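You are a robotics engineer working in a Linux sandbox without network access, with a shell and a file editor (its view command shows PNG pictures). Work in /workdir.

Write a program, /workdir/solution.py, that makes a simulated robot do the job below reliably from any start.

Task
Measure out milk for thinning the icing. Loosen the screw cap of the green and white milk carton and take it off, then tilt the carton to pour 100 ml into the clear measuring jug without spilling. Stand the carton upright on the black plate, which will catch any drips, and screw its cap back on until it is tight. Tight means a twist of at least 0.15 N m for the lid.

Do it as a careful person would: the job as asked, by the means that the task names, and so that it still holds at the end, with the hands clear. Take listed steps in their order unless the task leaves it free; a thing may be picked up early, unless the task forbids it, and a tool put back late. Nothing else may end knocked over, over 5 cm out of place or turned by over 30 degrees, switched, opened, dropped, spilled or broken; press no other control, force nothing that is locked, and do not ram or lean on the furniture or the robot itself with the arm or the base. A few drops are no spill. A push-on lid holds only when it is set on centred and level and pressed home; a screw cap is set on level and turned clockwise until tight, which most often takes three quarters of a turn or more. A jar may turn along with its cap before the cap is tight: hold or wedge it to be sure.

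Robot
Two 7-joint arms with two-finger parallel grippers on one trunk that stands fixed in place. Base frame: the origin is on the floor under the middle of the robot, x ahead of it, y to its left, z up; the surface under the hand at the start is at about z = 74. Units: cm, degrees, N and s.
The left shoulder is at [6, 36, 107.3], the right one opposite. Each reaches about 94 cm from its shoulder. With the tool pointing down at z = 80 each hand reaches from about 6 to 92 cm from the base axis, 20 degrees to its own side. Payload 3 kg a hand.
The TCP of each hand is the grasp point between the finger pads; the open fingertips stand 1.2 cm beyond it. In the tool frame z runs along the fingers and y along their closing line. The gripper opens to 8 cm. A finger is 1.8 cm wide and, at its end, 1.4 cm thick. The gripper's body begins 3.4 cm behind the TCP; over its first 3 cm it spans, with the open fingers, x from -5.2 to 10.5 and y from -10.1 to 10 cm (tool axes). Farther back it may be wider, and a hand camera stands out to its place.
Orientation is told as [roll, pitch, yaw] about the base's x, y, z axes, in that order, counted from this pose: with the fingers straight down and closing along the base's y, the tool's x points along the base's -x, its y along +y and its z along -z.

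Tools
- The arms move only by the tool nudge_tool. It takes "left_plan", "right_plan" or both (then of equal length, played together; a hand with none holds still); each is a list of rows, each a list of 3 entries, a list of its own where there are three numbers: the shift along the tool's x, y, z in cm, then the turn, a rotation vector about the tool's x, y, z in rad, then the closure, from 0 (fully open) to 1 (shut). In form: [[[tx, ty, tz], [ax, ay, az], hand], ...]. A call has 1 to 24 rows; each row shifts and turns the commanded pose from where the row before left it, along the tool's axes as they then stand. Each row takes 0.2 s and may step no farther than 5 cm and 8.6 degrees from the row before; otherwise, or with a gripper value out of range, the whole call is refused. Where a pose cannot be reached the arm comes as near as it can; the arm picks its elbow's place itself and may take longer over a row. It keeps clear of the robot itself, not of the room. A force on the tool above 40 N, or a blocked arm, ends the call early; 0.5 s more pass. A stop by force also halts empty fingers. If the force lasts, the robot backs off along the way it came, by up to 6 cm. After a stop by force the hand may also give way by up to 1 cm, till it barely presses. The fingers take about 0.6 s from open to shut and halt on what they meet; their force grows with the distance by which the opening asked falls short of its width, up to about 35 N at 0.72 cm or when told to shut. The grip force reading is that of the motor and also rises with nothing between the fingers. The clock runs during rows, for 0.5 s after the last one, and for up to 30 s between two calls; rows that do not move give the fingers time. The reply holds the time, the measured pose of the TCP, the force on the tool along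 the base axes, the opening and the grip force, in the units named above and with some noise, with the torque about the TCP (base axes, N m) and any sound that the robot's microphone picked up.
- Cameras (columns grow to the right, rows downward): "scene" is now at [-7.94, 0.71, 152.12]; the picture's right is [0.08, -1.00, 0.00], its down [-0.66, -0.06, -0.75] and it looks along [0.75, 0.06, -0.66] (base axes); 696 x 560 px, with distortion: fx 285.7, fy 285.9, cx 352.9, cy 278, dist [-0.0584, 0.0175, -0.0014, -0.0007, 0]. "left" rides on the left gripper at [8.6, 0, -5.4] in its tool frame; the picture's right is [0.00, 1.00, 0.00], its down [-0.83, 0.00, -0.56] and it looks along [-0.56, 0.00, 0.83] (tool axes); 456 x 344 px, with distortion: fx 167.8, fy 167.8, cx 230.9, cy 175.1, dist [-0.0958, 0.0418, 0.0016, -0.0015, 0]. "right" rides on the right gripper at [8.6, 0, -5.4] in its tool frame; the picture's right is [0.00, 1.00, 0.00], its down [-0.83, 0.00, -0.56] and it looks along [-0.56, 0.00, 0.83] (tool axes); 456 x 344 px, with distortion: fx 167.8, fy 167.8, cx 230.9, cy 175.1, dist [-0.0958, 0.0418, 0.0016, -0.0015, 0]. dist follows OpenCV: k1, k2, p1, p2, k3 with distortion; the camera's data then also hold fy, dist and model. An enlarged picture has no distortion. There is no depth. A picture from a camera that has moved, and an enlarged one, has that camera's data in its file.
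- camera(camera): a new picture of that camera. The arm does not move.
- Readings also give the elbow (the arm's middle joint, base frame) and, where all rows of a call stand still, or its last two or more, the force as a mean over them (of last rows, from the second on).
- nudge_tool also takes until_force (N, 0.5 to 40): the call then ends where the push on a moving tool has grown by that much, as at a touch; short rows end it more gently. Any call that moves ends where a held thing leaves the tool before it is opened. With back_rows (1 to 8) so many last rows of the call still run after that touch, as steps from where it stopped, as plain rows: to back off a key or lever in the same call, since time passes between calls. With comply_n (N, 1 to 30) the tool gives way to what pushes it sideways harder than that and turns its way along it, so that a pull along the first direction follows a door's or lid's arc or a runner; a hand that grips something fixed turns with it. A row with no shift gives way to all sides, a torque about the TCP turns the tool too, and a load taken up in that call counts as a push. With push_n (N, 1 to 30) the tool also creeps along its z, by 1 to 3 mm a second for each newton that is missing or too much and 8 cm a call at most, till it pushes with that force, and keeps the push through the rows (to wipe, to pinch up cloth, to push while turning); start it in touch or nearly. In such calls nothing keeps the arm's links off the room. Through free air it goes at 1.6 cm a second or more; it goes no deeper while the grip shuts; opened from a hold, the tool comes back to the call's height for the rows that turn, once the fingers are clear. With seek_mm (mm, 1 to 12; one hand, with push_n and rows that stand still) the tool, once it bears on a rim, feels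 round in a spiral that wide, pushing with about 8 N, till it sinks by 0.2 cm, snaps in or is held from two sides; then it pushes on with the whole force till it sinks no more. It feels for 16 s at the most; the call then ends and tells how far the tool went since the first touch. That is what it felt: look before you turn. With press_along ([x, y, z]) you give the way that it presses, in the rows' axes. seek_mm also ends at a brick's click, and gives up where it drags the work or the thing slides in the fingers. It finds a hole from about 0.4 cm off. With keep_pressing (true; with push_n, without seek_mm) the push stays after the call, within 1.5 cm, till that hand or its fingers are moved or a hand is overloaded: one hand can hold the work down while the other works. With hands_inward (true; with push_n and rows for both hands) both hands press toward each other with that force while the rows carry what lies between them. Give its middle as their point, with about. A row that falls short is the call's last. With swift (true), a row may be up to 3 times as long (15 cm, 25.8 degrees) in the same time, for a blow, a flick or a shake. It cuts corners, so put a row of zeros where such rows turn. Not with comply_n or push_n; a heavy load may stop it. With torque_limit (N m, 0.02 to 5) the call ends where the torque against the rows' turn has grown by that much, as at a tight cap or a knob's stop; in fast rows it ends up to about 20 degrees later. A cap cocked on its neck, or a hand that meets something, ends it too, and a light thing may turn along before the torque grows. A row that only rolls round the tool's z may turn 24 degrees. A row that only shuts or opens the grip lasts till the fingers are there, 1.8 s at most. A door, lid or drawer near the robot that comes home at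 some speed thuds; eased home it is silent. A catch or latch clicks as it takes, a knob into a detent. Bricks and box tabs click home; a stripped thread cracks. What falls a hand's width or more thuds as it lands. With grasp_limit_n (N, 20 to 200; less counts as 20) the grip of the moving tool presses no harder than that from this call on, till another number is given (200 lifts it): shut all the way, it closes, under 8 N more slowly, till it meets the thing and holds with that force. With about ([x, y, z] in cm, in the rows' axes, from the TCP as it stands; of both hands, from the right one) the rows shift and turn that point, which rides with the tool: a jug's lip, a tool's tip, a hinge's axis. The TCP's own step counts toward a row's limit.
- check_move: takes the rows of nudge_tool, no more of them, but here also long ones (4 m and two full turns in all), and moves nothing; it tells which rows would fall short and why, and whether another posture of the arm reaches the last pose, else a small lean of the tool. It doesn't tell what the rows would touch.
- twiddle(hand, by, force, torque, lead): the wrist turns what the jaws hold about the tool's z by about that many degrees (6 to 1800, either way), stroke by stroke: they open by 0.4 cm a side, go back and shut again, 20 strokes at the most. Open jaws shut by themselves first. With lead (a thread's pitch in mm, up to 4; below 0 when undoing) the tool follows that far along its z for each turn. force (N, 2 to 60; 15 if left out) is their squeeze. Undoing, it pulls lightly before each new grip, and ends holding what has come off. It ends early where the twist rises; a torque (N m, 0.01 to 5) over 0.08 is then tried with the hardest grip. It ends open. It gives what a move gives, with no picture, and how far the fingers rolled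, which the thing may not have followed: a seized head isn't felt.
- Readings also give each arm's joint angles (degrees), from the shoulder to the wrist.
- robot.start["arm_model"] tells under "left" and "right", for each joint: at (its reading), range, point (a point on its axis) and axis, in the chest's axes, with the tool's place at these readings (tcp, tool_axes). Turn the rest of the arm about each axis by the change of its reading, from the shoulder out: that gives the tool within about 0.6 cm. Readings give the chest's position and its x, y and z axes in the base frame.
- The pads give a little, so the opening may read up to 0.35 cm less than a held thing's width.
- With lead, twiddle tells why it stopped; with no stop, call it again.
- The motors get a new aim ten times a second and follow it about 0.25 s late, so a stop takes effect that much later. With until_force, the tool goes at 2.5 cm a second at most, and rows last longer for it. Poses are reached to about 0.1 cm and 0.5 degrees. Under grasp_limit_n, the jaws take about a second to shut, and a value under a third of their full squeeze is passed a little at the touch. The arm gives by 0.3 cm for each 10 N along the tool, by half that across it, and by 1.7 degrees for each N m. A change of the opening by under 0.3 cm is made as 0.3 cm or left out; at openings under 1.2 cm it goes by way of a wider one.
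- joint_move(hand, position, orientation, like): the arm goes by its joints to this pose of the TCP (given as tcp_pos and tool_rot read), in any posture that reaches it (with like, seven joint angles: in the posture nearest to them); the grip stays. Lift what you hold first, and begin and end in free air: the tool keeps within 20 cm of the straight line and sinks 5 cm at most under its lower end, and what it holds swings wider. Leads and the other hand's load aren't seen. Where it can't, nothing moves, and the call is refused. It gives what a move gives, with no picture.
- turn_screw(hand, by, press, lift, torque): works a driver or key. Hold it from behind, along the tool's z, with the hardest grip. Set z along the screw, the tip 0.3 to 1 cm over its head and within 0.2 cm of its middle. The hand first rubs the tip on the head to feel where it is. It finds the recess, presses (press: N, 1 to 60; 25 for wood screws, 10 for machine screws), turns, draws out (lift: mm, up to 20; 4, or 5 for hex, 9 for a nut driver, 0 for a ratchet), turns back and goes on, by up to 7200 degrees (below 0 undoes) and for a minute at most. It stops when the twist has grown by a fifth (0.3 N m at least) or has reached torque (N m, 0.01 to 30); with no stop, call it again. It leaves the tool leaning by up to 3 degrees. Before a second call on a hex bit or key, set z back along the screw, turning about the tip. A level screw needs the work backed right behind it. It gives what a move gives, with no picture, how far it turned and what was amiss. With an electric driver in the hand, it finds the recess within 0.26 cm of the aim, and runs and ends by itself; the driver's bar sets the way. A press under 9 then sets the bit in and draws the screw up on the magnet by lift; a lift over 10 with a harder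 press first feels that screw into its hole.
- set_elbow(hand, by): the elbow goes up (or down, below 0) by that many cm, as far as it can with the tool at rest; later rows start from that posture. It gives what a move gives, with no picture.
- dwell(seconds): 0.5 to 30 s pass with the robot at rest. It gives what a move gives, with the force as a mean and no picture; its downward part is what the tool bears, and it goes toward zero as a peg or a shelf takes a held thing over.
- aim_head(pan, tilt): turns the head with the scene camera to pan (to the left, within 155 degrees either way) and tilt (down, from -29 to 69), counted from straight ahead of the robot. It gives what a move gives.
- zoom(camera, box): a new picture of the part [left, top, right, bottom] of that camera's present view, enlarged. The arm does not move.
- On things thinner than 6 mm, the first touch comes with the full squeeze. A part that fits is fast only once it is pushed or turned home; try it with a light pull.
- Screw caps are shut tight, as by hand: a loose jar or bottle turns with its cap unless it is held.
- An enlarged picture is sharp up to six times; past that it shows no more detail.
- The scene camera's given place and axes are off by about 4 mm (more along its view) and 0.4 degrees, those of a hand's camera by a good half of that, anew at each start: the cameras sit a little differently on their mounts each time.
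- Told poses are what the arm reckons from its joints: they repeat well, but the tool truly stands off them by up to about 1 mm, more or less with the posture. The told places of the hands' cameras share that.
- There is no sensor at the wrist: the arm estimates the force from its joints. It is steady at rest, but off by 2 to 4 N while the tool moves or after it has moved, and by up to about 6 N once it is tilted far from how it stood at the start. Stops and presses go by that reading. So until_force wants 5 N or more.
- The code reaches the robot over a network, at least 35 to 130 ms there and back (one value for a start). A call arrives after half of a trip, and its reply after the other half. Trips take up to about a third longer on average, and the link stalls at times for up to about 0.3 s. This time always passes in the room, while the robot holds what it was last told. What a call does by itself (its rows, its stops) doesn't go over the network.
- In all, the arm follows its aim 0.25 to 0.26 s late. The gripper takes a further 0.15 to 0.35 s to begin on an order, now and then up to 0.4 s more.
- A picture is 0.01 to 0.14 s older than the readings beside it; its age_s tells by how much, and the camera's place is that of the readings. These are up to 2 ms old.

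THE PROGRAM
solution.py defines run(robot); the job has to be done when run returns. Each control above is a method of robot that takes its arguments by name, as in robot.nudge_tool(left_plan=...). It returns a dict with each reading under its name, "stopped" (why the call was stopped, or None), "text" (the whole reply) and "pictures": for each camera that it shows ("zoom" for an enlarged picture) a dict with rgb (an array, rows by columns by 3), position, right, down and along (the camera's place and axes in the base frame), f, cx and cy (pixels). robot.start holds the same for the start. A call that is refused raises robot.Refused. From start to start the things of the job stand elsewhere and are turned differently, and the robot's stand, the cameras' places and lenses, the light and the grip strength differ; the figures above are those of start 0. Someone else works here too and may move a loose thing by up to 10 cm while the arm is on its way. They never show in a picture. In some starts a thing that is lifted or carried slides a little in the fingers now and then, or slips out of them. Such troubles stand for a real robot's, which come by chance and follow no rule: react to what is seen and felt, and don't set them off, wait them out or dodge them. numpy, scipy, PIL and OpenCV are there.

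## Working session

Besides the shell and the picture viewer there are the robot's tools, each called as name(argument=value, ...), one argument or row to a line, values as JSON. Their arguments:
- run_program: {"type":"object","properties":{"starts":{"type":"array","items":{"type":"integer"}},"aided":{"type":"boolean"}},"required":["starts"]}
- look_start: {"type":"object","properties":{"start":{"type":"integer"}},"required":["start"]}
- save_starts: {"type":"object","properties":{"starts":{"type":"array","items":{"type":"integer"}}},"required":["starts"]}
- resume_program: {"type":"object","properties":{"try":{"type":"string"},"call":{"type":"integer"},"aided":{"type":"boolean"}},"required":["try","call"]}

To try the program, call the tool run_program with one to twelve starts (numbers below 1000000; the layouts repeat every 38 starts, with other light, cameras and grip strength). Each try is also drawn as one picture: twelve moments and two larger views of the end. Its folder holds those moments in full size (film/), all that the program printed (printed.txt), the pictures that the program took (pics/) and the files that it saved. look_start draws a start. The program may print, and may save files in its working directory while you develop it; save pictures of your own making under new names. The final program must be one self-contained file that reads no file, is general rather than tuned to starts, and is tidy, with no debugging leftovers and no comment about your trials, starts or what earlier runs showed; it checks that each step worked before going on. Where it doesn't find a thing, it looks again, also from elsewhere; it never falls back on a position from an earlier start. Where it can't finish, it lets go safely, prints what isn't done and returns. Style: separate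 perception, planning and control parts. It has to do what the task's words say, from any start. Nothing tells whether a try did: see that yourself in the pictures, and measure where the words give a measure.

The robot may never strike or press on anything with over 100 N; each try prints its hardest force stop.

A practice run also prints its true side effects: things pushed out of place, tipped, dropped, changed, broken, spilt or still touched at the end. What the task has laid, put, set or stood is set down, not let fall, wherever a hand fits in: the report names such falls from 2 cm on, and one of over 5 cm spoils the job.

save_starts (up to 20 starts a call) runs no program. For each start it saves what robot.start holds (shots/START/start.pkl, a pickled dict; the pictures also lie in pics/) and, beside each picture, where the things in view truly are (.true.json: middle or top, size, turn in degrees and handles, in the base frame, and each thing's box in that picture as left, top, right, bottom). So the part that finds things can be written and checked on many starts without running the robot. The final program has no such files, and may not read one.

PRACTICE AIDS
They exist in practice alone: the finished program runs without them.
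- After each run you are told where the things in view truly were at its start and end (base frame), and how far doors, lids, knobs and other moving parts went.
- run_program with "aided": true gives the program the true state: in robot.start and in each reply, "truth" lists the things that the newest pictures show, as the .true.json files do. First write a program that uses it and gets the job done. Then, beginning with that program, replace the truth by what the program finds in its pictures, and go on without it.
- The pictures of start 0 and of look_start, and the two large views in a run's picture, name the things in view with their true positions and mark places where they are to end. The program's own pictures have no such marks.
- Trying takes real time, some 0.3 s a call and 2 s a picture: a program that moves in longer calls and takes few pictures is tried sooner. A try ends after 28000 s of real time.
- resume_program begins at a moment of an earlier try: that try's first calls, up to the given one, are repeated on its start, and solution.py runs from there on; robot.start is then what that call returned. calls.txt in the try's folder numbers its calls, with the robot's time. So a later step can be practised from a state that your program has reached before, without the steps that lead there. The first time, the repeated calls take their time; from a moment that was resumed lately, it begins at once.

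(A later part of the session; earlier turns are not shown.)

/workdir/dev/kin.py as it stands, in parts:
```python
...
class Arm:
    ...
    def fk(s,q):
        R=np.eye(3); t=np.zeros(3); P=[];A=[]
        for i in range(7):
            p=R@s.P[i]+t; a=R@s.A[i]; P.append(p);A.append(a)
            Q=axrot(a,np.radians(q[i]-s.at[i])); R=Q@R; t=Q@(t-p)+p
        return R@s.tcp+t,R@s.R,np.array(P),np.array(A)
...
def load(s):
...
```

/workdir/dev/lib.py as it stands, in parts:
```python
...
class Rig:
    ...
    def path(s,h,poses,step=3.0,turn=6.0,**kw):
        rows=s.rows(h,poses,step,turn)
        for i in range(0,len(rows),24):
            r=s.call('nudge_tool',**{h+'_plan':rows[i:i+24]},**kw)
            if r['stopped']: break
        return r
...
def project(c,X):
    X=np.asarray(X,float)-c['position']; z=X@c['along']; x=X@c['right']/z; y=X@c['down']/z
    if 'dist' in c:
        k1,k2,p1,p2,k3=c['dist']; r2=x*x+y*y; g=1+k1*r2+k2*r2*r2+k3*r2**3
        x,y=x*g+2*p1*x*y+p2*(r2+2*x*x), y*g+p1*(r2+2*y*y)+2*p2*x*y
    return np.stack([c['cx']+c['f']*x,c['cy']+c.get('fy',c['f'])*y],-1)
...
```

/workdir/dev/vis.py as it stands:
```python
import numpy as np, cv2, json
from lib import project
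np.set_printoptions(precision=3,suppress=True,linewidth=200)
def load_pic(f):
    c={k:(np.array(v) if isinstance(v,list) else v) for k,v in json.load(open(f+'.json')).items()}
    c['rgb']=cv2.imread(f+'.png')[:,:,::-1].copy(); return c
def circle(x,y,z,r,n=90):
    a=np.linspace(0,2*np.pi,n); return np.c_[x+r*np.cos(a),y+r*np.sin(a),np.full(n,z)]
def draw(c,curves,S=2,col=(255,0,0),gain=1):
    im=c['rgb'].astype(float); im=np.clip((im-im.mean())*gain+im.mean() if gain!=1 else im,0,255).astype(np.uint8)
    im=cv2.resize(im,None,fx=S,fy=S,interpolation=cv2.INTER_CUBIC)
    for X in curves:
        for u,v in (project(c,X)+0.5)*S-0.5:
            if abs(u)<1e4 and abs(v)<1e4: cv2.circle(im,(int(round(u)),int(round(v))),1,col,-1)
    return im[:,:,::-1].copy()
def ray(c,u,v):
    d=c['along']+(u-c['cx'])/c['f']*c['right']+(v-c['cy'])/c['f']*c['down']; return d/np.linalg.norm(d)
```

View /workdir/tmp/a.png

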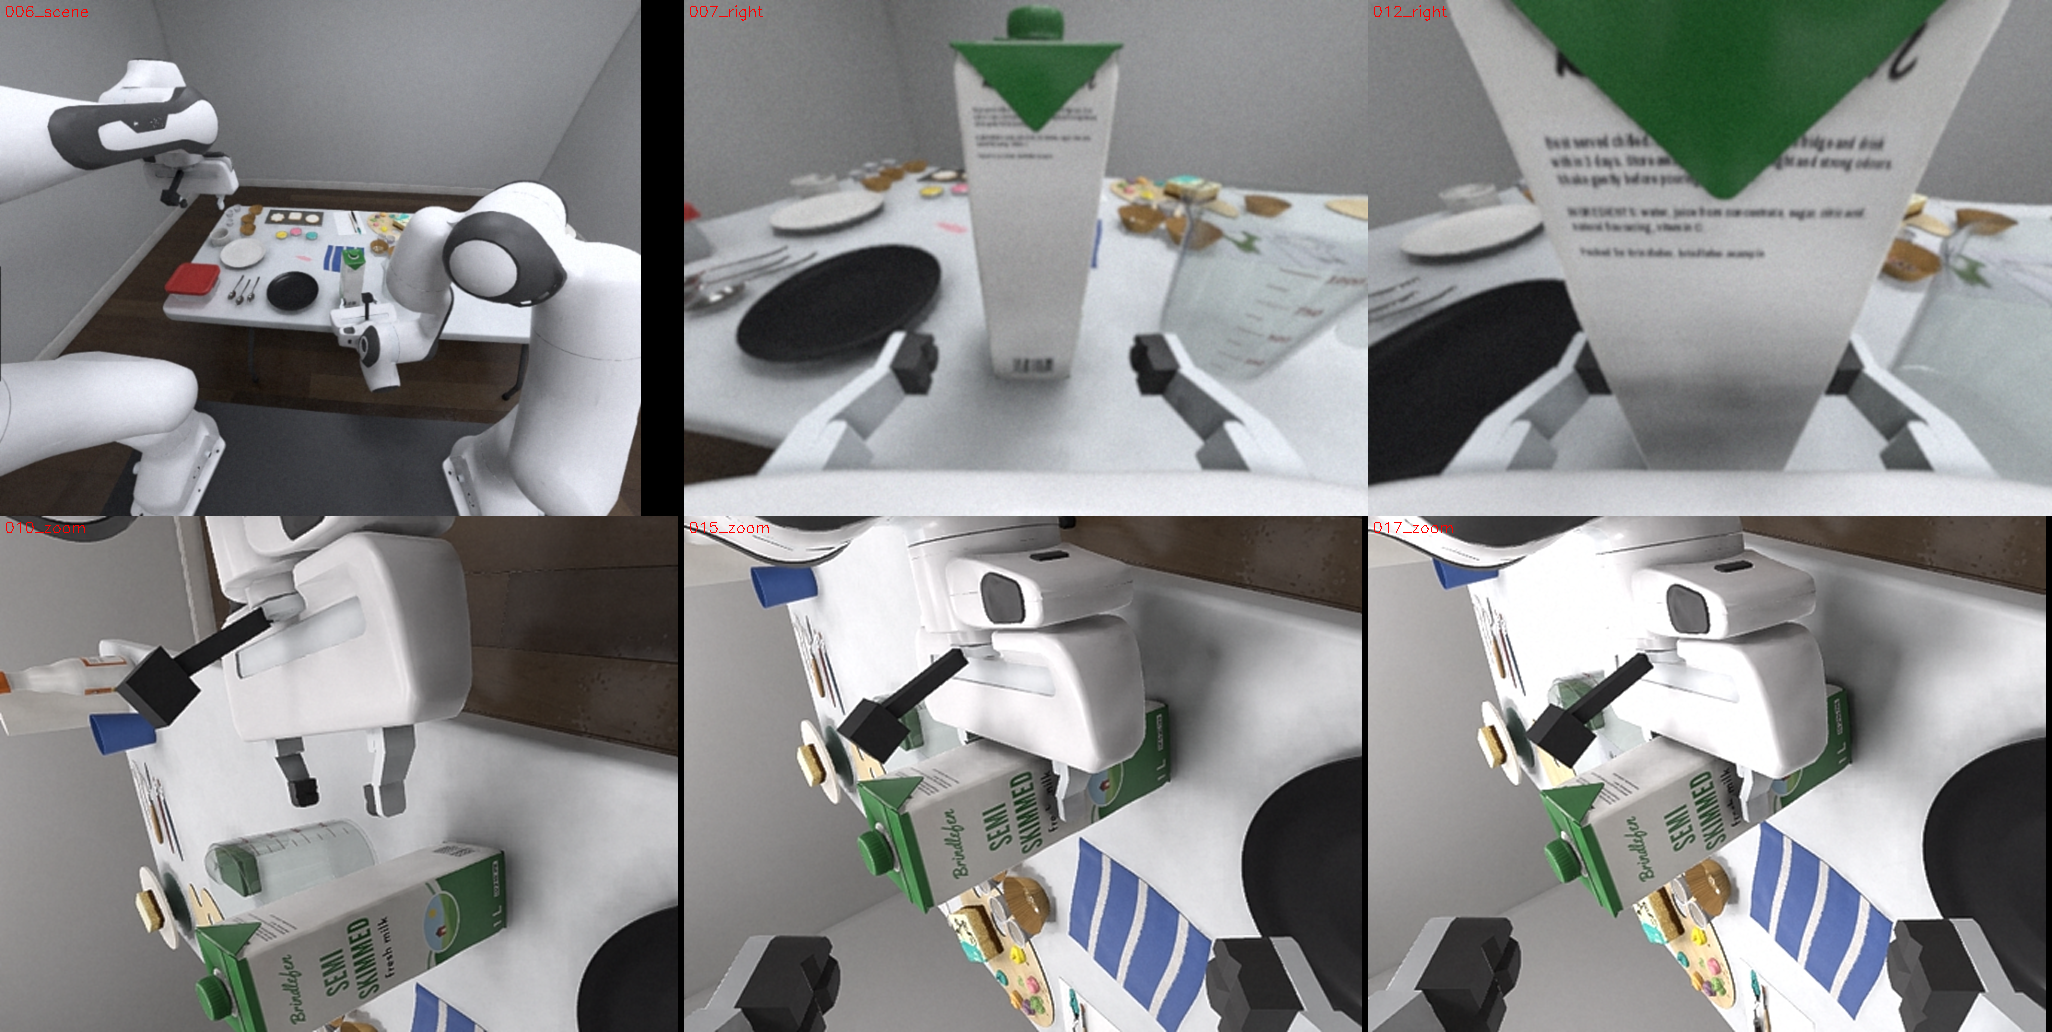

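```bash
cd /workdir/dev; python3 - <<'E'
from kin import *
import collections
S=collections.Counter()
for s in range(38):
    d,T=load(s)
    for k in ('milk carton','measuring jug','side plate'):
        if k in T: S[k,tuple(T[k]['size'])]+=1
    g=lambda k:(T[k]['centre'][:2],T[k].get('yaw')) if k in T else None
    print(s,g('milk carton'),g('measuring jug'),g('side plate'),d['left_joint angles'][:3],d['right_joint angles'][:3])
print(S)
print(json.dumps(d['arm_model']['right']))
print(T['measuring jug'])
E
```

```text
0 ([56.0, -3.6], 13.0) ([60.8, -22.5], -93.0) ([57.7, 18.1], -179.0) [5.6, -18.8, 8.8] [5.2, -2.1, 2.2]
1 ([52.7, -22.9], 0.0) ([64.1, -35.2], 94.0) ([59.4, 13.7], 6.0) [26.4, 7.1, 5.0] [1.6, -31.2, -1.9]
2 ([56.6, -0.8], -2.0) ([65.5, -17.1], 83.0) ([60.9, 15.9], -178.0) [10.3, 6.2, 5.7] [11.8, -10.5, 5.2]
3 ([68.1, -20.6], 178.0) ([59.0, -36.3], -4.0) ([58.0, 12.6], -11.0) [19.3, 21.3, 2.8] [-3.7, -26.6, -1.0]
4 ([61.5, -15.3], -151.0) ([64.0, -46.2], -161.0) ([66.2, 8.3], -53.0) [39.0, -25.1, 8.9] [-10.4, -20.7, -1.9]
5 ([57.2, -7.0], -156.0) ([53.8, -32.0], 167.0) ([64.0, 19.0], 90.0) [18.6, 2.3, 6.3] [3.8, -1.5, 0.7]
6 ([56.1, -10.5], -66.0) ([62.5, -32.8], 27.0) ([60.2, 14.7], -93.0) [23.1, -4.2, 7.5] [-3.5, -10.0, -0.4]
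7 ([64.9, -1.9], 73.0) ([53.6, -35.7], 172.0) ([64.0, 19.0], 90.0) [13.2, -16.8, 9.6] [5.8, -23.0, 4.9]
8 ([63.9, -13.9], -137.0) ([69.3, -29.8], -85.0) ([54.7, 9.5], -109.0) [22.9, -3.9, 7.1] [2.4, -8.9, 3.5]
9 ([60.0, -0.3], 152.0) ([57.5, -44.2], 8.0) ([73.6, 20.0], -6.0) [14.3, -14.7, 7.5] [4.4, -10.0, 3.6]
10 ([71.2, -15.4], 122.0) ([55.7, -23.6], -84.0) ([62.8, 18.1], -165.0) [21.5, 1.5, 4.9] [4.0, -21.5, -2.0]
11 ([73.4, -9.5], 97.0) ([76.3, -30.7], 97.0) ([63.2, 11.4], 7.0) [11.2, 9.7, 5.1] [5.3, -5.0, 3.3]
12 ([60.5, -1.8], -38.0) ([69.6, -33.4], -112.0) ([76.5, 18.2], -91.0) [7.2, -4.7, 4.5] [3.4, -4.0, 1.4]
13 ([53.3, 15.3], 111.0) ([61.4, -30.6], -158.0) ([69.0, 19.0], 90.0) [6.3, -7.4, 4.3] [13.8, 13.3, 4.6]
14 ([54.1, -2.2], -4.0) ([59.5, -35.9], -144.0) ([63.2, 24.4], 85.0) [11.1, -18.4, 9.0] [5.2, -17.5, 4.0]
15 ([69.8, -13.8], -151.0) ([56.6, -34.7], -143.0) ([64.3, 5.3], 84.0) [11.6, 14.3, 4.8] [-2.0, -25.9, -2.2]
16 ([54.4, -2.3], -34.0) ([60.4, -19.7], -91.0) ([59.2, 18.4], 14.0) [10.5, -19.5, 8.7] [6.7, 0.1, 5.4]
17 ([50.9, -6.5], 156.0) ([67.6, -26.0], 82.0) ([59.2, 14.4], -6.0) [10.2, -11.0, 6.1] [1.7, -30.3, 4.3]
18 ([72.0, -17.7], 46.0) ([67.8, -35.2], -83.0) ([55.4, 15.8], -175.0) [22.9, 6.4, 6.5] [0.0, -24.5, 4.7]
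19 ([66.3, -6.5], -173.0) ([67.4, -31.6], 68.0) ([69.0, 14.0], 90.0) [7.6, -1.6, 7.6] [6.9, -22.4, 8.1]
20 ([62.6, -6.4], 5.0) ([57.5, -39.6], -172.0) ([60.8, 16.2], 164.0) [15.9, -10.5, 5.3] [0.3, -5.4, 0.1]
21 ([50.4, -2.8], -143.0) ([66.1, -27.8], -179.0) ([54.0, 18.9], 10.0) [10.3, -5.2, 5.5] [5.4, -29.3, 5.9]
22 ([70.1, 5.7], -3.0) ([57.5, -33.0], 169.0) ([65.3, 24.4], -90.0) [6.0, 4.2, 3.5] [5.3, -2.3, 1.5]
23 ([63.8, -9.2], 1.0) ([68.1, -32.1], -16.0) ([72.0, 20.2], -178.0) [18.3, 5.8, 5.6] [5.9, -23.4, 7.5]
24 ([54.4, 4.9], 76.0) ([62.2, -28.7], -5.0) ([64.0, 24.0], 90.0) [4.6, -8.2, 2.8] [11.1, 6.6, 4.7]
25 ([70.5, 13.9], 99.0) ([50.9, -28.8], 83.0) ([52.3, 10.8], 178.0) [4.2, -5.8, 2.0] [15.6, -4.4, 5.2]
26 ([52.9, 8.4], 145.0) ([62.4, -18.2], -86.0) ([69.0, 19.0], 90.0) [3.3, -10.1, -1.6] [14.9, 2.9, 4.5]
27 ([63.2, 1.1], 133.0) ([72.9, -24.9], 17.0) ([67.5, 21.5], -84.0) [7.7, -14.2, 5.4] [9.1, 3.0, 4.9]
28 ([51.0, -5.7], 23.0) ([61.9, -31.1], 169.0) ([58.9, 17.0], -1.0) [21.6, -3.8, 5.7] [7.5, -15.2, 5.7]
29 ([62.8, -5.4], -177.0) ([64.0, -46.8], -28.0) ([74.0, 19.0], 90.0) [22.4, -4.8, 6.4] [8.7, -21.3, 5.3]
30 ([55.6, -19.7], -180.0) ([62.6, -50.8], -116.0) ([60.1, 7.2], -126.0) [29.0, 11.9, 5.0] [-4.9, -15.9, -2.0]
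31 ([63.3, 8.5], -82.0) ([61.9, -17.4], 70.0) ([64.0, 24.0], 90.0) [4.0, 2.0, 2.6] [20.5, 2.5, 4.1]
32 ([58.1, -10.2], -145.0) ([64.8, -33.0], -56.0) ([59.9, 14.5], -85.0) [15.0, -7.7, 4.9] [4.1, -31.1, 4.6]
33 ([57.6, -5.9], 61.0) ([59.8, -36.3], 16.0) ([80.4, 19.7], 3.0) [18.2, 2.0, 4.2] [2.5, -2.2, 1.5]
34 ([63.6, -0.4], 156.0) ([57.9, -27.4], 6.0) ([60.7, 22.4], 11.0) [5.9, -16.9, 8.1] [15.6, -10.4, 5.2]
35 ([60.3, -3.8], -32.0) ([51.8, -19.2], 22.0) ([64.0, 19.0], 90.0) [15.4, -0.8, 4.8] [5.1, -9.0, 3.7]
36 ([52.0, -4.5], 9.0) ([56.2, -38.7], -165.0) ([62.1, 21.4], -170.0) [18.3, 4.8, 5.1] [4.7, -4.4, 2.8]
37 ([61.3, 2.6], -46.0) ([64.4, -32.4], -141.0) ([64.0, 19.0], 90.0) [7.8, 0.5, 4.4] [2.0, -2.3, -0.4]
Counter({('milk carton', (6.9, 6.9, 23.3)): 38, ('measuring jug', (17.3, 12.0, 14.5)): 38, ('side plate', (20.0, 19.7, 2.0)): 38})
{"at": [2.03, -2.3, -0.36, 109.32, -0.03, 72.94, 1.66], "range": [[-164.0, 164.0], [-99.0, 99.0], [-164.0, 164.0], [6.0, 174.0], [-164.0, 164.0], [-33.0, 179.0], [-209.0, 119.0]], "point": [[6.0, -36.0, 0.0], [6.0, -36.0, 0.0], [4.73, -36.04, 31.57], [12.97, -35.8, 31.91], [52.09, -34.66, 28.55], [52.09, -34.66, 28.55], [60.89, -34.41, 17.86]], "axis": [[0.0, 0.0, 1.0], [-0.0355, 0.9994, 0.0], [-0.0401, -0.0014, 0.9992], [-0.0292, 0.9996, 0.0003], [0.9558, 0.028, -0.2928], [-0.0293, 0.9996, -0.0002], [0.0006, -0.0002, -1.0]], "slides": [false, false, false, false, false, false, false], "tcp": [60.9, -34.41, 7.86], "tool_axes": [[-1.0, -0.0004, -0.0006], [-0.0004, 1.0, -0.0002], [0.0006, -0.0002, -1.0]]}
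{'name': 'measuring jug', 'centre': [64.4, -32.4, 81.2], 'size': [17.3, 12.0, 14.5], 'yaw': -141.0, 'tilt': 0, 'foot_top_z': [74.0, 88.5], 'handles': [[58.1, -37.4, 82.0]], 'box': [210, 92, 275, 166]}
```

```bash
cd /workdir; cut -c1-220 runs/004_start0/printed.txt | head -12; cat runs/004_start0/calls.txt | cut -c1-150 | head -20
```

```text
nudge_tool t 1.6 left [44.95, 35.03, 120.06] [-0.1, -0.1, -0.1] q [1.5, -30.8, -0.1, 129.9, 0.0, 80.7, 1.3] F [2.2, 0.0, -0.4] M [0.06, 0.19, 0.09] o 8.01 0.1 
joint_move t 5.6 right [46.23, -5.86, 112.0] [-29.2, 90.0, 163.9] q [41.7, -21.4, 3.4, 154.1, -137.3, 50.6, -28.8] F [-0.6, -1.3, -0.8] M [0.22, 0.24, -0.16] o 8.01 0.2 
[[ 0.    0.23  0.97]
 [-0.   -0.97  0.23]
 [ 1.   -0.   -0.  ]] [[ 0.    0.22  0.97]
 [ 0.   -0.97  0.22]
 [ 1.    0.    0.  ]]
nudge_tool t 8.1 right [46.23, -5.84, 85.93] [-99.3, 90.0, 93.8] q [43.1, 25.4, 7.0, 150.6, -143.7, 88.4, -4.8] F [-0.7, -2.2, -0.8] M [0.22, 0.22, -0.15] o 8.01 0.1 
nudge_tool t 11.0 left [45.0, 15.05, 100.03] [-51.7, -0.1, 0.2] q [24.4, -13.1, -10.0, 151.0, 68.8, 51.9, -35.8] F [2.9, -1.2, 0.2] M [0.04, 0.12, -0.45] o 8.01 0.0 
nudge_tool t 13.0 right [54.12, -4.07, 86.07] [-114.1, 90.0, 78.8] q [39.8, 29.5, 3.1, 138.9, -150.1, 80.7, -7.0] F [-1.6, -2.9, 0.5] M [0.13, 0.33, -0.14] o 8.01 0.0 
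nudge_tool t 14.3 right [55.53, -3.74, 85.96] [-100.1, 90.0, 92.9] q [39.3, 30.6, 2.5, 136.6, -151.0, 79.4, -7.3] F [-0.5, -1.9, 0.4] M [-0.05, 0.32, -0.07] o 8.01 0.1 
{'milk carton': {'name': 'milk carton', 'centre': [56.0, -3.6, 85.6], 'size': [6.9, 6.9, 23.3], 'yaw': 13.0, 'tilt': 0, 'foot_top_z': [74.0, 97.3]}, 'measuring jug': {'name': 'measuring jug', 'centre': [60.8, -22.5, 81.2
1 1.6 s nudge_tool
2 5.6 s joint_move
3 5.7 s camera
4 8.1 s nudge_tool
5 8.2 s camera
6 8.4 s camera
7 11.0 s nudge_tool
8 11.1 s camera
9 11.2 s zoom
10 13.0 s nudge_tool
11 13.1 s camera
12 14.3 s nudge_tool
13 14.4 s zoom
14 15.6 s nudge_tool
15 15.7 s zoom
```

```bash
cd /workdir/dev; cat > k3.py <<'E'
from kin import *
from vis import *
d,T=load(0)
def spheres(A,q):
    p,R,P,ax=A.fk(q); S=[]
    def seg(a,b,r,n):
        for t in np.linspace(0,1,n): S.append((a+(b-a)*t,r))
    seg(P[1],P[2],7,3); seg(P[3],P[3],7.5,1)
    f=ax[4]; y=ax[5]; z=R[:,2]
    seg(P[4]-f*36,P[4]-f*22,6.5,3); seg(P[4]-f*17+y*7,P[4]+y*7,5.7,4); seg(P[4]-y*0.5,P[4]-y*0.5,5.5,1)
    seg(P[6]-z*12.5,P[6]-z*4,5,3)
    return S
out=[]
for f,qs in (('004_start0/pics/006_scene',dict(left=[1.5,-30.8,-0.1,129.9,0.0,80.7,1.3],right=[43.1,25.4,7.0,150.6,-143.7,88.4,-4.8])),('004_start0/pics/009_left',dict(right=[43.1,25.4,7.0,150.6,-143.7,88.4,-4.8])),('009_start0/pics/009_left',dict(right=[41.5,37,0.6,134,-150.5,82,-5]))):
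    c=load_pic('/workdir/runs/'+f); S=1.4 if 'scene' in f else 2.2
    im=cv2.resize(c['rgb'][:,:,::-1],None,fx=S,fy=S)
    for h,q in qs.items():
        for x,r in spheres(Arm(d,h),q):
            v=x-c['position']; n=v/np.linalg.norm(v); a=np.cross(n,[0,0,1]); a/=np.linalg.norm(a); b=np.cross(n,a); t=np.linspace(0,6.3,60)[:,None]
            X=x+r*(a*np.cos(t)+b*np.sin(t))
            if ((X-c['position'])@c['along']).min()<3: continue
            cv2.polylines(im,[(project(c,X)*S).astype(np.int32)],True,(0,0,255),1)
    out.append(im[:750])
cv2.imwrite('/workdir/tmp/a.png',np.hstack(out))
E
python3 k3.py
```

```text
(no output)
```

View /workdir/tmp/a.png

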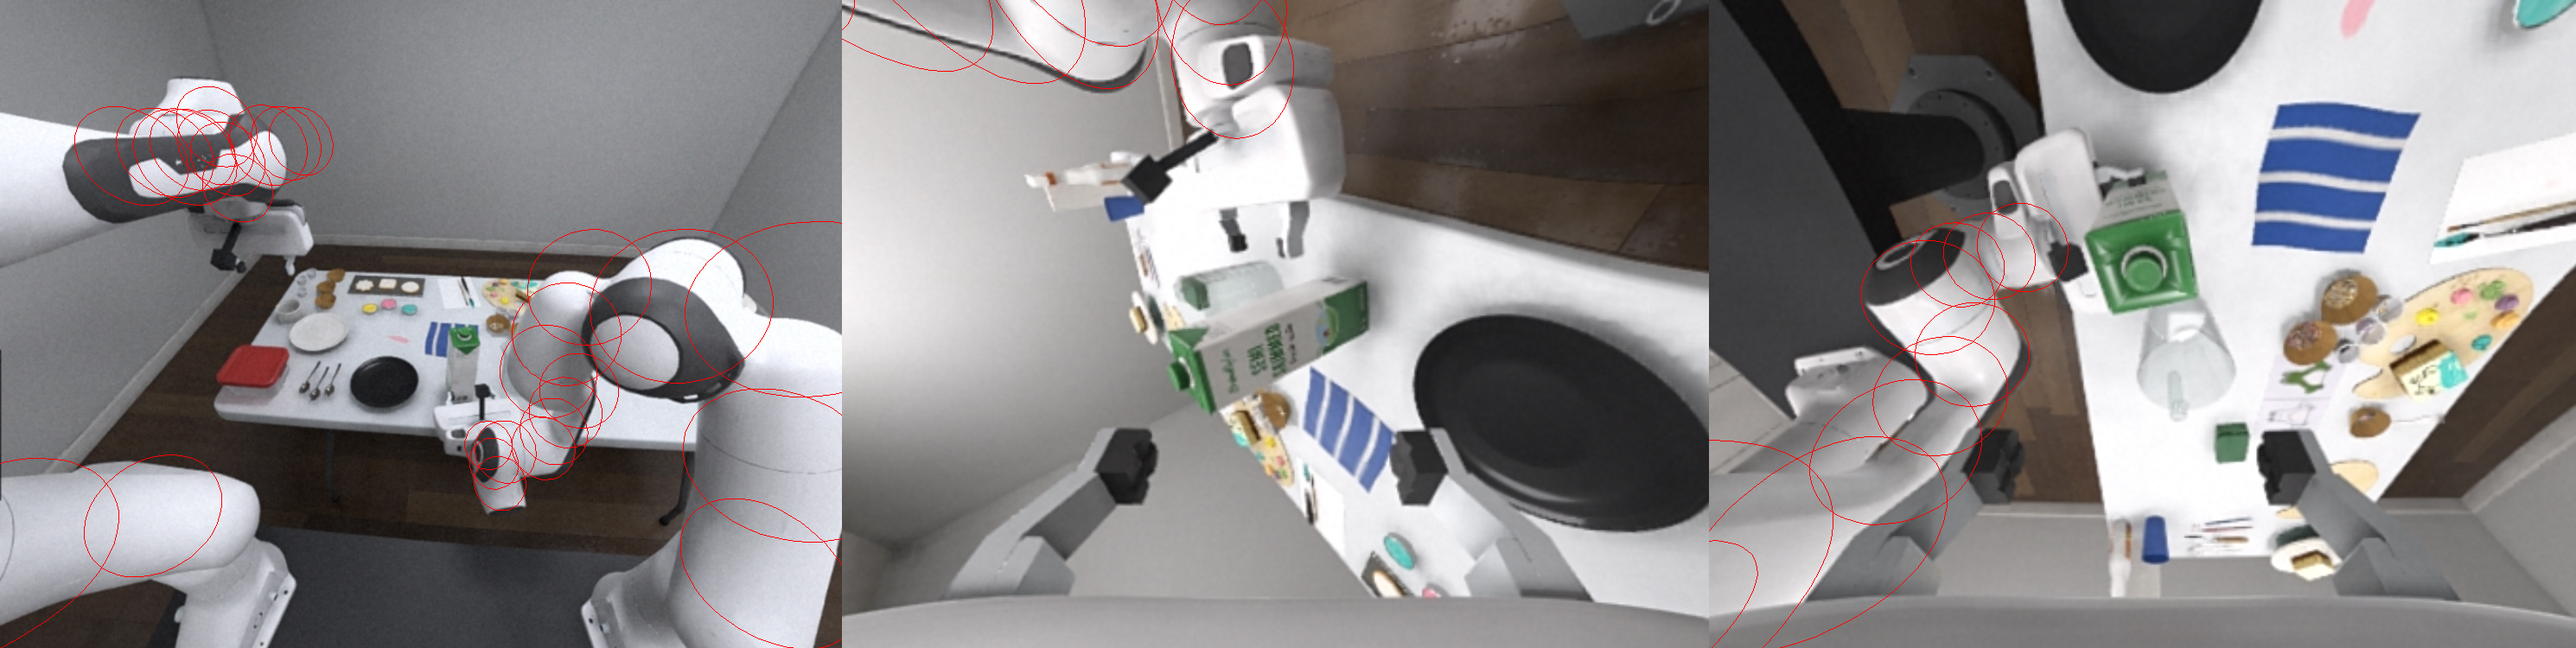

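```bash
cd /workdir/dev; python3 - <<'E'
from kin import *
d,T=load(0)
print(json.dumps(d['arm_model']['left']))
E
```

```text
{"at": [5.64, -18.77, 8.85, 118.77, 2.88, 79.77, 13.51], "range": [[-164.0, 164.0], [-99.0, 99.0], [-164.0, 164.0], [6.0, 174.0], [-164.0, 164.0], [-33.0, 179.0], [-209.0, 119.0]], "point": [[6.0, 36.0, 0.0], [6.0, 36.0, 0.0], [-4.12, 37.0, 29.92], [3.44, 34.98, 32.54], [41.51, 25.4, 33.85], [41.51, 25.4, 33.85], [50.07, 23.34, 23.16]], "axis": [[0.0, 0.0, -1.0], [0.0984, 0.9952, 0.0], [0.3202, -0.0316, -0.9468], [0.2421, 0.969, 0.0495], [-0.9569, 0.2301, 0.1771], [0.2337, 0.9723, 0.0], [-0.0006, 0.0002, 1.0]], "slides": [false, false, false, false, false, false, false], "tcp": [50.07, 23.34, 13.16], "tool_axes": [[-1.0, 0.0001, -0.0006], [0.0001, 1.0, -0.0002], [0.0006, -0.0002, -1.0]]}
```

```bash
mkdir -p /workdir/src; cd /workdir/src; cat > a_head.py <<'E'
"""Measure 100 ml of milk from a screw-cap carton into a clear jug, then stand the
carton on the black plate and screw its cap back on.

The right hand holds and tilts the carton. The left hand works the cap and keeps it
during the pour, while its camera reads the level in the jug.
Units are cm, degrees, N and ml; a pose is a 4 x 4 matrix in the base frame.
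"""
import itertools
from dataclasses import dataclass

import cv2
import numpy as np
from scipy.ndimage import gaussian_filter1d, map_coordinates
from scipy.optimize import least_squares, minimize
from scipy.spatial.transform import Rotation

# ------------------------------------------------------------------ the things
TARGET_ML = 100.0
TABLE = 74.0
WORK_AREA = ((40.0, 92.0), (-62.0, 36.0))      # x and y range that is searched

CARTON_HALF, CARTON_TOP = 3.45, 22.1           # heights count from the carton's foot
LIP_HEIGHT, LIP_RADIUS = 23.3, 1.1
CAP_TOP, CAP_RADIUS, CAP_HEIGHT = 23.6, 1.35, 1.1

JUG_HEIGHT, JUG_FOOT_RADIUS, JUG_FLARE = 14.5, 5.15, 0.06
JUG_FLOOR, JUG_FLOOR_RADIUS = 0.27, 4.87
HANDLE_REACH, HANDLE_HALF_WIDTH = 10.4, 1.1

PLATE_RADIUS, PLATE_RIM, PLATE_FLOOR = 9.9, 2.0, 0.85


class Trouble(Exception):
    """A step has not worked and can't be mended."""


# -------------------------------------------------------------------- geometry
X, Y, Z = np.eye(3)
FINGERS_DOWN = np.diag([-1.0, 1.0, -1.0])


def unit(v):
    return v / np.linalg.norm(v, axis=-1, keepdims=True)


def wrap(angle, period=360.0):
    return (angle + period / 2) % period - period / 2


def heading_of(v):
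    return float(np.degrees(np.arctan2(v[1], v[0])))


def towards(heading):
    """Level unit vectors at the given headings."""
    a = np.radians(heading)
    return np.stack([np.cos(a), np.sin(a), np.zeros_like(a)], -1)


def at_height(xy, z):
    return np.array([xy[0], xy[1], z], float)


def turn(axis, angle):
    """Rotation matrix about a unit axis."""
    x, y, z = axis
    c, s = np.cos(np.radians(angle)), np.sin(np.radians(angle))
    k = 1 - c
    return np.array([[c + x * x * k, x * y * k - z * s, x * z * k + y * s],
                     [y * x * k + z * s, c + y * y * k, y * z * k - x * s],
                     [z * x * k - y * s, z * y * k + x * s, c + z * z * k]])


def rotation_vector(rotation):
    return Rotation.from_matrix(rotation).as_rotvec()


def pose(place, rotation=np.eye(3)):
    matrix = np.eye(4)
    matrix[:3, :3], matrix[:3, 3] = rotation, place
    return matrix


def place_of(matrix):
    return matrix[:3, 3]


def shifted(matrix, shift):
    return pose(place_of(matrix) + shift, matrix[:3, :3])


def carry(matrix, points):
    """Points given in a pose's own axes, in the frame of that pose."""
    return np.asarray(points) @ matrix[:3, :3].T + place_of(matrix)


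def between(start, end, step, swing):
    """Poses from start (left out) to end, at most step cm and swing degrees apart."""
    shift = place_of(end) - place_of(start)
    spin = rotation_vector(start[:3, :3].T @ end[:3, :3])
    count = max(1, int(np.ceil(max(np.linalg.norm(shift) / step, np.degrees(np.linalg.norm(spin)) / swing))))
    parts = np.arange(1, count + 1) / count
    spins = Rotation.from_rotvec(parts[:, None] * spin).as_matrix()
    return [pose(place_of(start) + t * shift, start[:3, :3] @ r) for t, r in zip(parts, spins)]


def ring(centre, radius, headings):
    return centre + np.asarray(radius)[..., None] * towards(np.asarray(headings, float))


def box_surface(low, high, spacing):
    """Points that cover the faces of a box."""
    axes = [np.linspace(a, b, int(np.ceil((b - a) / spacing)) + 1) for a, b in zip(low, high)]
    points = np.stack(np.meshgrid(*axes), -1).reshape(-1, 3)
    return points[(np.isclose(points, low) | np.isclose(points, high)).any(1)]


def box_distance(points, low, high):
    out = np.maximum(np.asarray(low) - points, points - np.asarray(high))
    return np.linalg.norm(np.maximum(out, 0), axis=-1) + np.minimum(out.max(-1), 0)


def jug_radius(height):
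    return JUG_FOOT_RADIUS + JUG_FLARE * height


@dataclass
class Carton:
    """The carton standing upright; yaw is the heading of one of its faces."""
    foot: np.ndarray
    yaw: float

    def distance(self, points):
        local = (points - self.foot) @ turn(Z, self.yaw)
        return box_distance(local, (-CARTON_HALF, -CARTON_HALF, 0), (CARTON_HALF, CARTON_HALF, CAP_TOP))


@dataclass
class Jug:
    """foot is the middle of the jug's round base, handle the heading of its handle."""
    foot: np.ndarray
    handle: float

    def distance(self, points):
        local = (points - self.foot) @ turn(Z, self.handle)
        side = np.hypot(local[:, 0], local[:, 1]) - jug_radius(np.clip(local[:, 2], 0, JUG_HEIGHT))
        over = local[:, 2] - JUG_HEIGHT
        body = np.hypot(np.maximum(side, 0), np.maximum(over, 0)) + np.minimum(np.maximum(side, over), 0)
        handle = box_distance(local, (0, -HANDLE_HALF_WIDTH, 4), (HANDLE_REACH, HANDLE_HALF_WIDTH, JUG_HEIGHT - 0.3))
        spout = box_distance(local, (-6.9, -0.8, JUG_HEIGHT - 1.5), (0, 0.8, JUG_HEIGHT))
        return np.minimum(body, np.minimum(handle, spout))


@dataclass
class Plate:
    foot: np.ndarray

    def distance(self, points):
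        local = points - self.foot
        side, over = np.hypot(local[:, 0], local[:, 1]) - PLATE_RADIUS, local[:, 2] - PLATE_RIM
        return np.hypot(np.maximum(side, 0), np.maximum(over, 0)) + np.minimum(np.maximum(side, over), 0)


E
cat > /workdir/dev/p1.py <<'E'
import sys; sys.path.insert(0,'/workdir/dev')
exec(open('/workdir/src/a_head.py').read())
from kin import load, Arm
np.set_printoptions(precision=1,suppress=True,linewidth=200)
GH=8.5
def side(h,roll=0):
    z=towards(h); return turn(z,roll)@np.c_[Z,np.cross(z,Z),z]
HAND=np.vstack([box_surface((-2.4,-10.1,-10),(2.4,10.1,-3.4),1.2),box_surface((-3.2,-5,-10),(3.2,5,-5),1.6),box_surface((7,-1.6,-7.6),(10.6,1.6,-3.4),1.5)])
CART=box_surface((-GH,-3.45,-3.1),(22.1-GH,3.45,3.8),1.0)
# minimal lip height for each tilt and offset
jug=Jug(np.array([0,0,74.]),0.)
for handle in (0,-90,90,120,150,180):
  print('handle rel heading',handle); jug.handle=handle
  for th in (20,30,40,50,55,60,65,70,75,80,85,90):
    o=[]
    for a,b in ((-1.5,0),(-1.5,1),(0,1),(2,1),(5,1),(10,1)):
        R=side(0,th); L=np.array([LIP_HEIGHT-GH,1.1,0.35])
        for z in np.arange(88,120,0.25):
            T=pose(np.array([-b,a,z])-R@L,R)
            P=carry(T,np.vstack([HAND,CART]))
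            if jug.distance(P).min()>1.3 and P[:,2].min()>78: break
        o.append(z)
    print(th,o, (R@L).round(1) if handle==0 else '')
E
python3 /workdir/dev/p1.py | sed 's/np.float64//g; s/[()]//g' | awk 'NR<=13 || NR>26'
```

```text
handle rel heading 0
20 [112.5, 112.5, 112.5, 110.25, 109.25, 100.75] [ 0.4 -6.1 13.5]
30 [109.25, 109.25, 109.25, 109.25, 107.75, 99.5] [ 0.4 -8.4 12.3]
40 [109.0, 109.0, 108.75, 107.25, 97.5, 97.5] [  0.4 -10.4  10.6]
50 [107.5, 106.75, 105.5, 96.75, 96.0, 96.0] [  0.4 -12.    8.7]
55 [105.75, 105.0, 104.0, 95.75, 95.25, 95.25] [  0.4 -12.8   7.6]
60 [104.25, 103.75, 96.25, 95.0, 94.5, 94.5] [  0.4 -13.4   6.4]
65 [96.25, 96.25, 95.5, 94.5, 93.5, 93.5] [  0.4 -13.9   5.3]
70 [95.25, 95.25, 94.75, 94.0, 92.75, 92.5] [  0.4 -14.3   4. ]
75 [94.5, 94.5, 94.0, 93.5, 92.75, 91.25] [  0.4 -14.6   2.8]
80 [93.5, 93.5, 93.25, 93.0, 92.5, 90.0] [  0.4 -14.8   1.5]
85 [93.0, 93.0, 92.75, 92.5, 92.25, 88.5] [  0.4 -14.8   0.2]
90 [92.25, 92.25, 92.25, 92.25, 92.25, 88.0] [  0.4 -14.8  -1.1]
handle rel heading 90
20 [112.5, 112.5, 112.5, 112.25, 112.25, 100.75] 
30 [111.0, 111.0, 111.0, 110.25, 107.75, 99.5] 
40 [109.0, 109.0, 108.75, 107.25, 100.5, 97.5] 
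50 [107.5, 106.75, 105.5, 100.0, 97.5, 96.0] 
55 [105.75, 105.0, 104.0, 98.75, 96.5, 95.25] 
60 [104.25, 103.75, 98.5, 97.5, 95.5, 94.5] 
65 [102.75, 98.0, 97.25, 96.25, 94.75, 93.5] 
70 [96.5, 96.5, 96.0, 95.25, 94.25, 92.5] 
75 [95.25, 95.25, 95.0, 94.25, 93.5, 92.25] 
80 [94.25, 94.25, 93.75, 93.5, 93.0, 92.0] 
85 [93.0, 93.0, 93.0, 92.75, 92.5, 92.0] 
90 [92.25, 92.25, 92.25, 92.25, 92.25, 91.75] 
handle rel heading 120
20 [112.5, 112.5, 112.5, 112.25, 111.5, 108.75] 
30 [111.0, 111.0, 111.0, 109.25, 109.0, 107.75] 
40 [109.0, 109.0, 108.75, 108.5, 108.5, 97.5] 
50 [107.5, 107.5, 107.5, 107.5, 105.5, 96.0] 
55 [106.75, 106.75, 106.75, 106.0, 104.0, 95.25] 
60 [106.0, 106.0, 105.5, 104.5, 95.0, 94.5] 
65 [104.75, 104.75, 104.0, 103.0, 94.5, 93.5] 
70 [103.25, 103.25, 102.75, 101.75, 93.75, 92.5] 
75 [101.75, 101.75, 101.5, 94.0, 93.25, 91.75] 
80 [100.75, 100.75, 99.75, 93.25, 92.75, 91.25] 
85 [99.5, 99.5, 92.75, 92.75, 92.25, 88.5] 
90 [93.0, 92.25, 92.25, 92.25, 92.25, 88.0] 
handle rel heading 150
20 [112.5, 112.5, 112.5, 110.25, 109.25, 107.25] 
30 [109.25, 109.25, 109.25, 109.25, 109.0, 99.5] 
40 [109.0, 109.0, 108.75, 108.5, 105.5, 97.5] 
50 [107.5, 107.5, 106.75, 105.0, 96.0, 96.0] 
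55 [106.0, 106.0, 105.0, 103.75, 95.25, 95.25] 
60 [104.5, 104.5, 103.5, 95.0, 94.5, 94.5] 
65 [103.25, 103.0, 95.5, 94.5, 93.5, 93.5] 
70 [102.0, 101.75, 94.75, 94.0, 92.75, 92.5] 
75 [94.5, 94.5, 94.0, 93.5, 92.75, 91.25] 
80 [93.5, 93.5, 93.25, 93.0, 92.5, 90.0] 
85 [93.0, 93.0, 92.75, 92.5, 92.25, 88.5] 
90 [92.25, 92.25, 92.25, 92.25, 92.25, 88.0] 
handle rel heading 180
20 [112.5, 112.5, 112.5, 110.25, 109.25, 100.75] 
30 [109.25, 109.25, 109.25, 109.25, 107.75, 99.5] 
40 [109.0, 109.0, 108.75, 107.25, 97.5, 97.5] 
50 [107.5, 106.75, 105.5, 96.75, 96.0, 96.0] 
55 [105.75, 105.0, 104.0, 95.75, 95.25, 95.25] 
60 [104.25, 103.75, 96.25, 95.0, 94.5, 94.5] 
65 [96.25, 96.25, 95.5, 94.5, 93.5, 93.5] 
70 [95.25, 95.25, 94.75, 94.0, 92.75, 92.5] 
75 [94.5, 94.5, 94.0, 93.5, 92.75, 91.25] 
80 [93.5, 93.5, 93.25, 93.0, 92.5, 90.0] 
85 [93.0, 93.0, 92.75, 92.5, 92.25, 88.5] 
90 [92.25, 92.25, 92.25, 92.25, 92.25, 88.0] 
```

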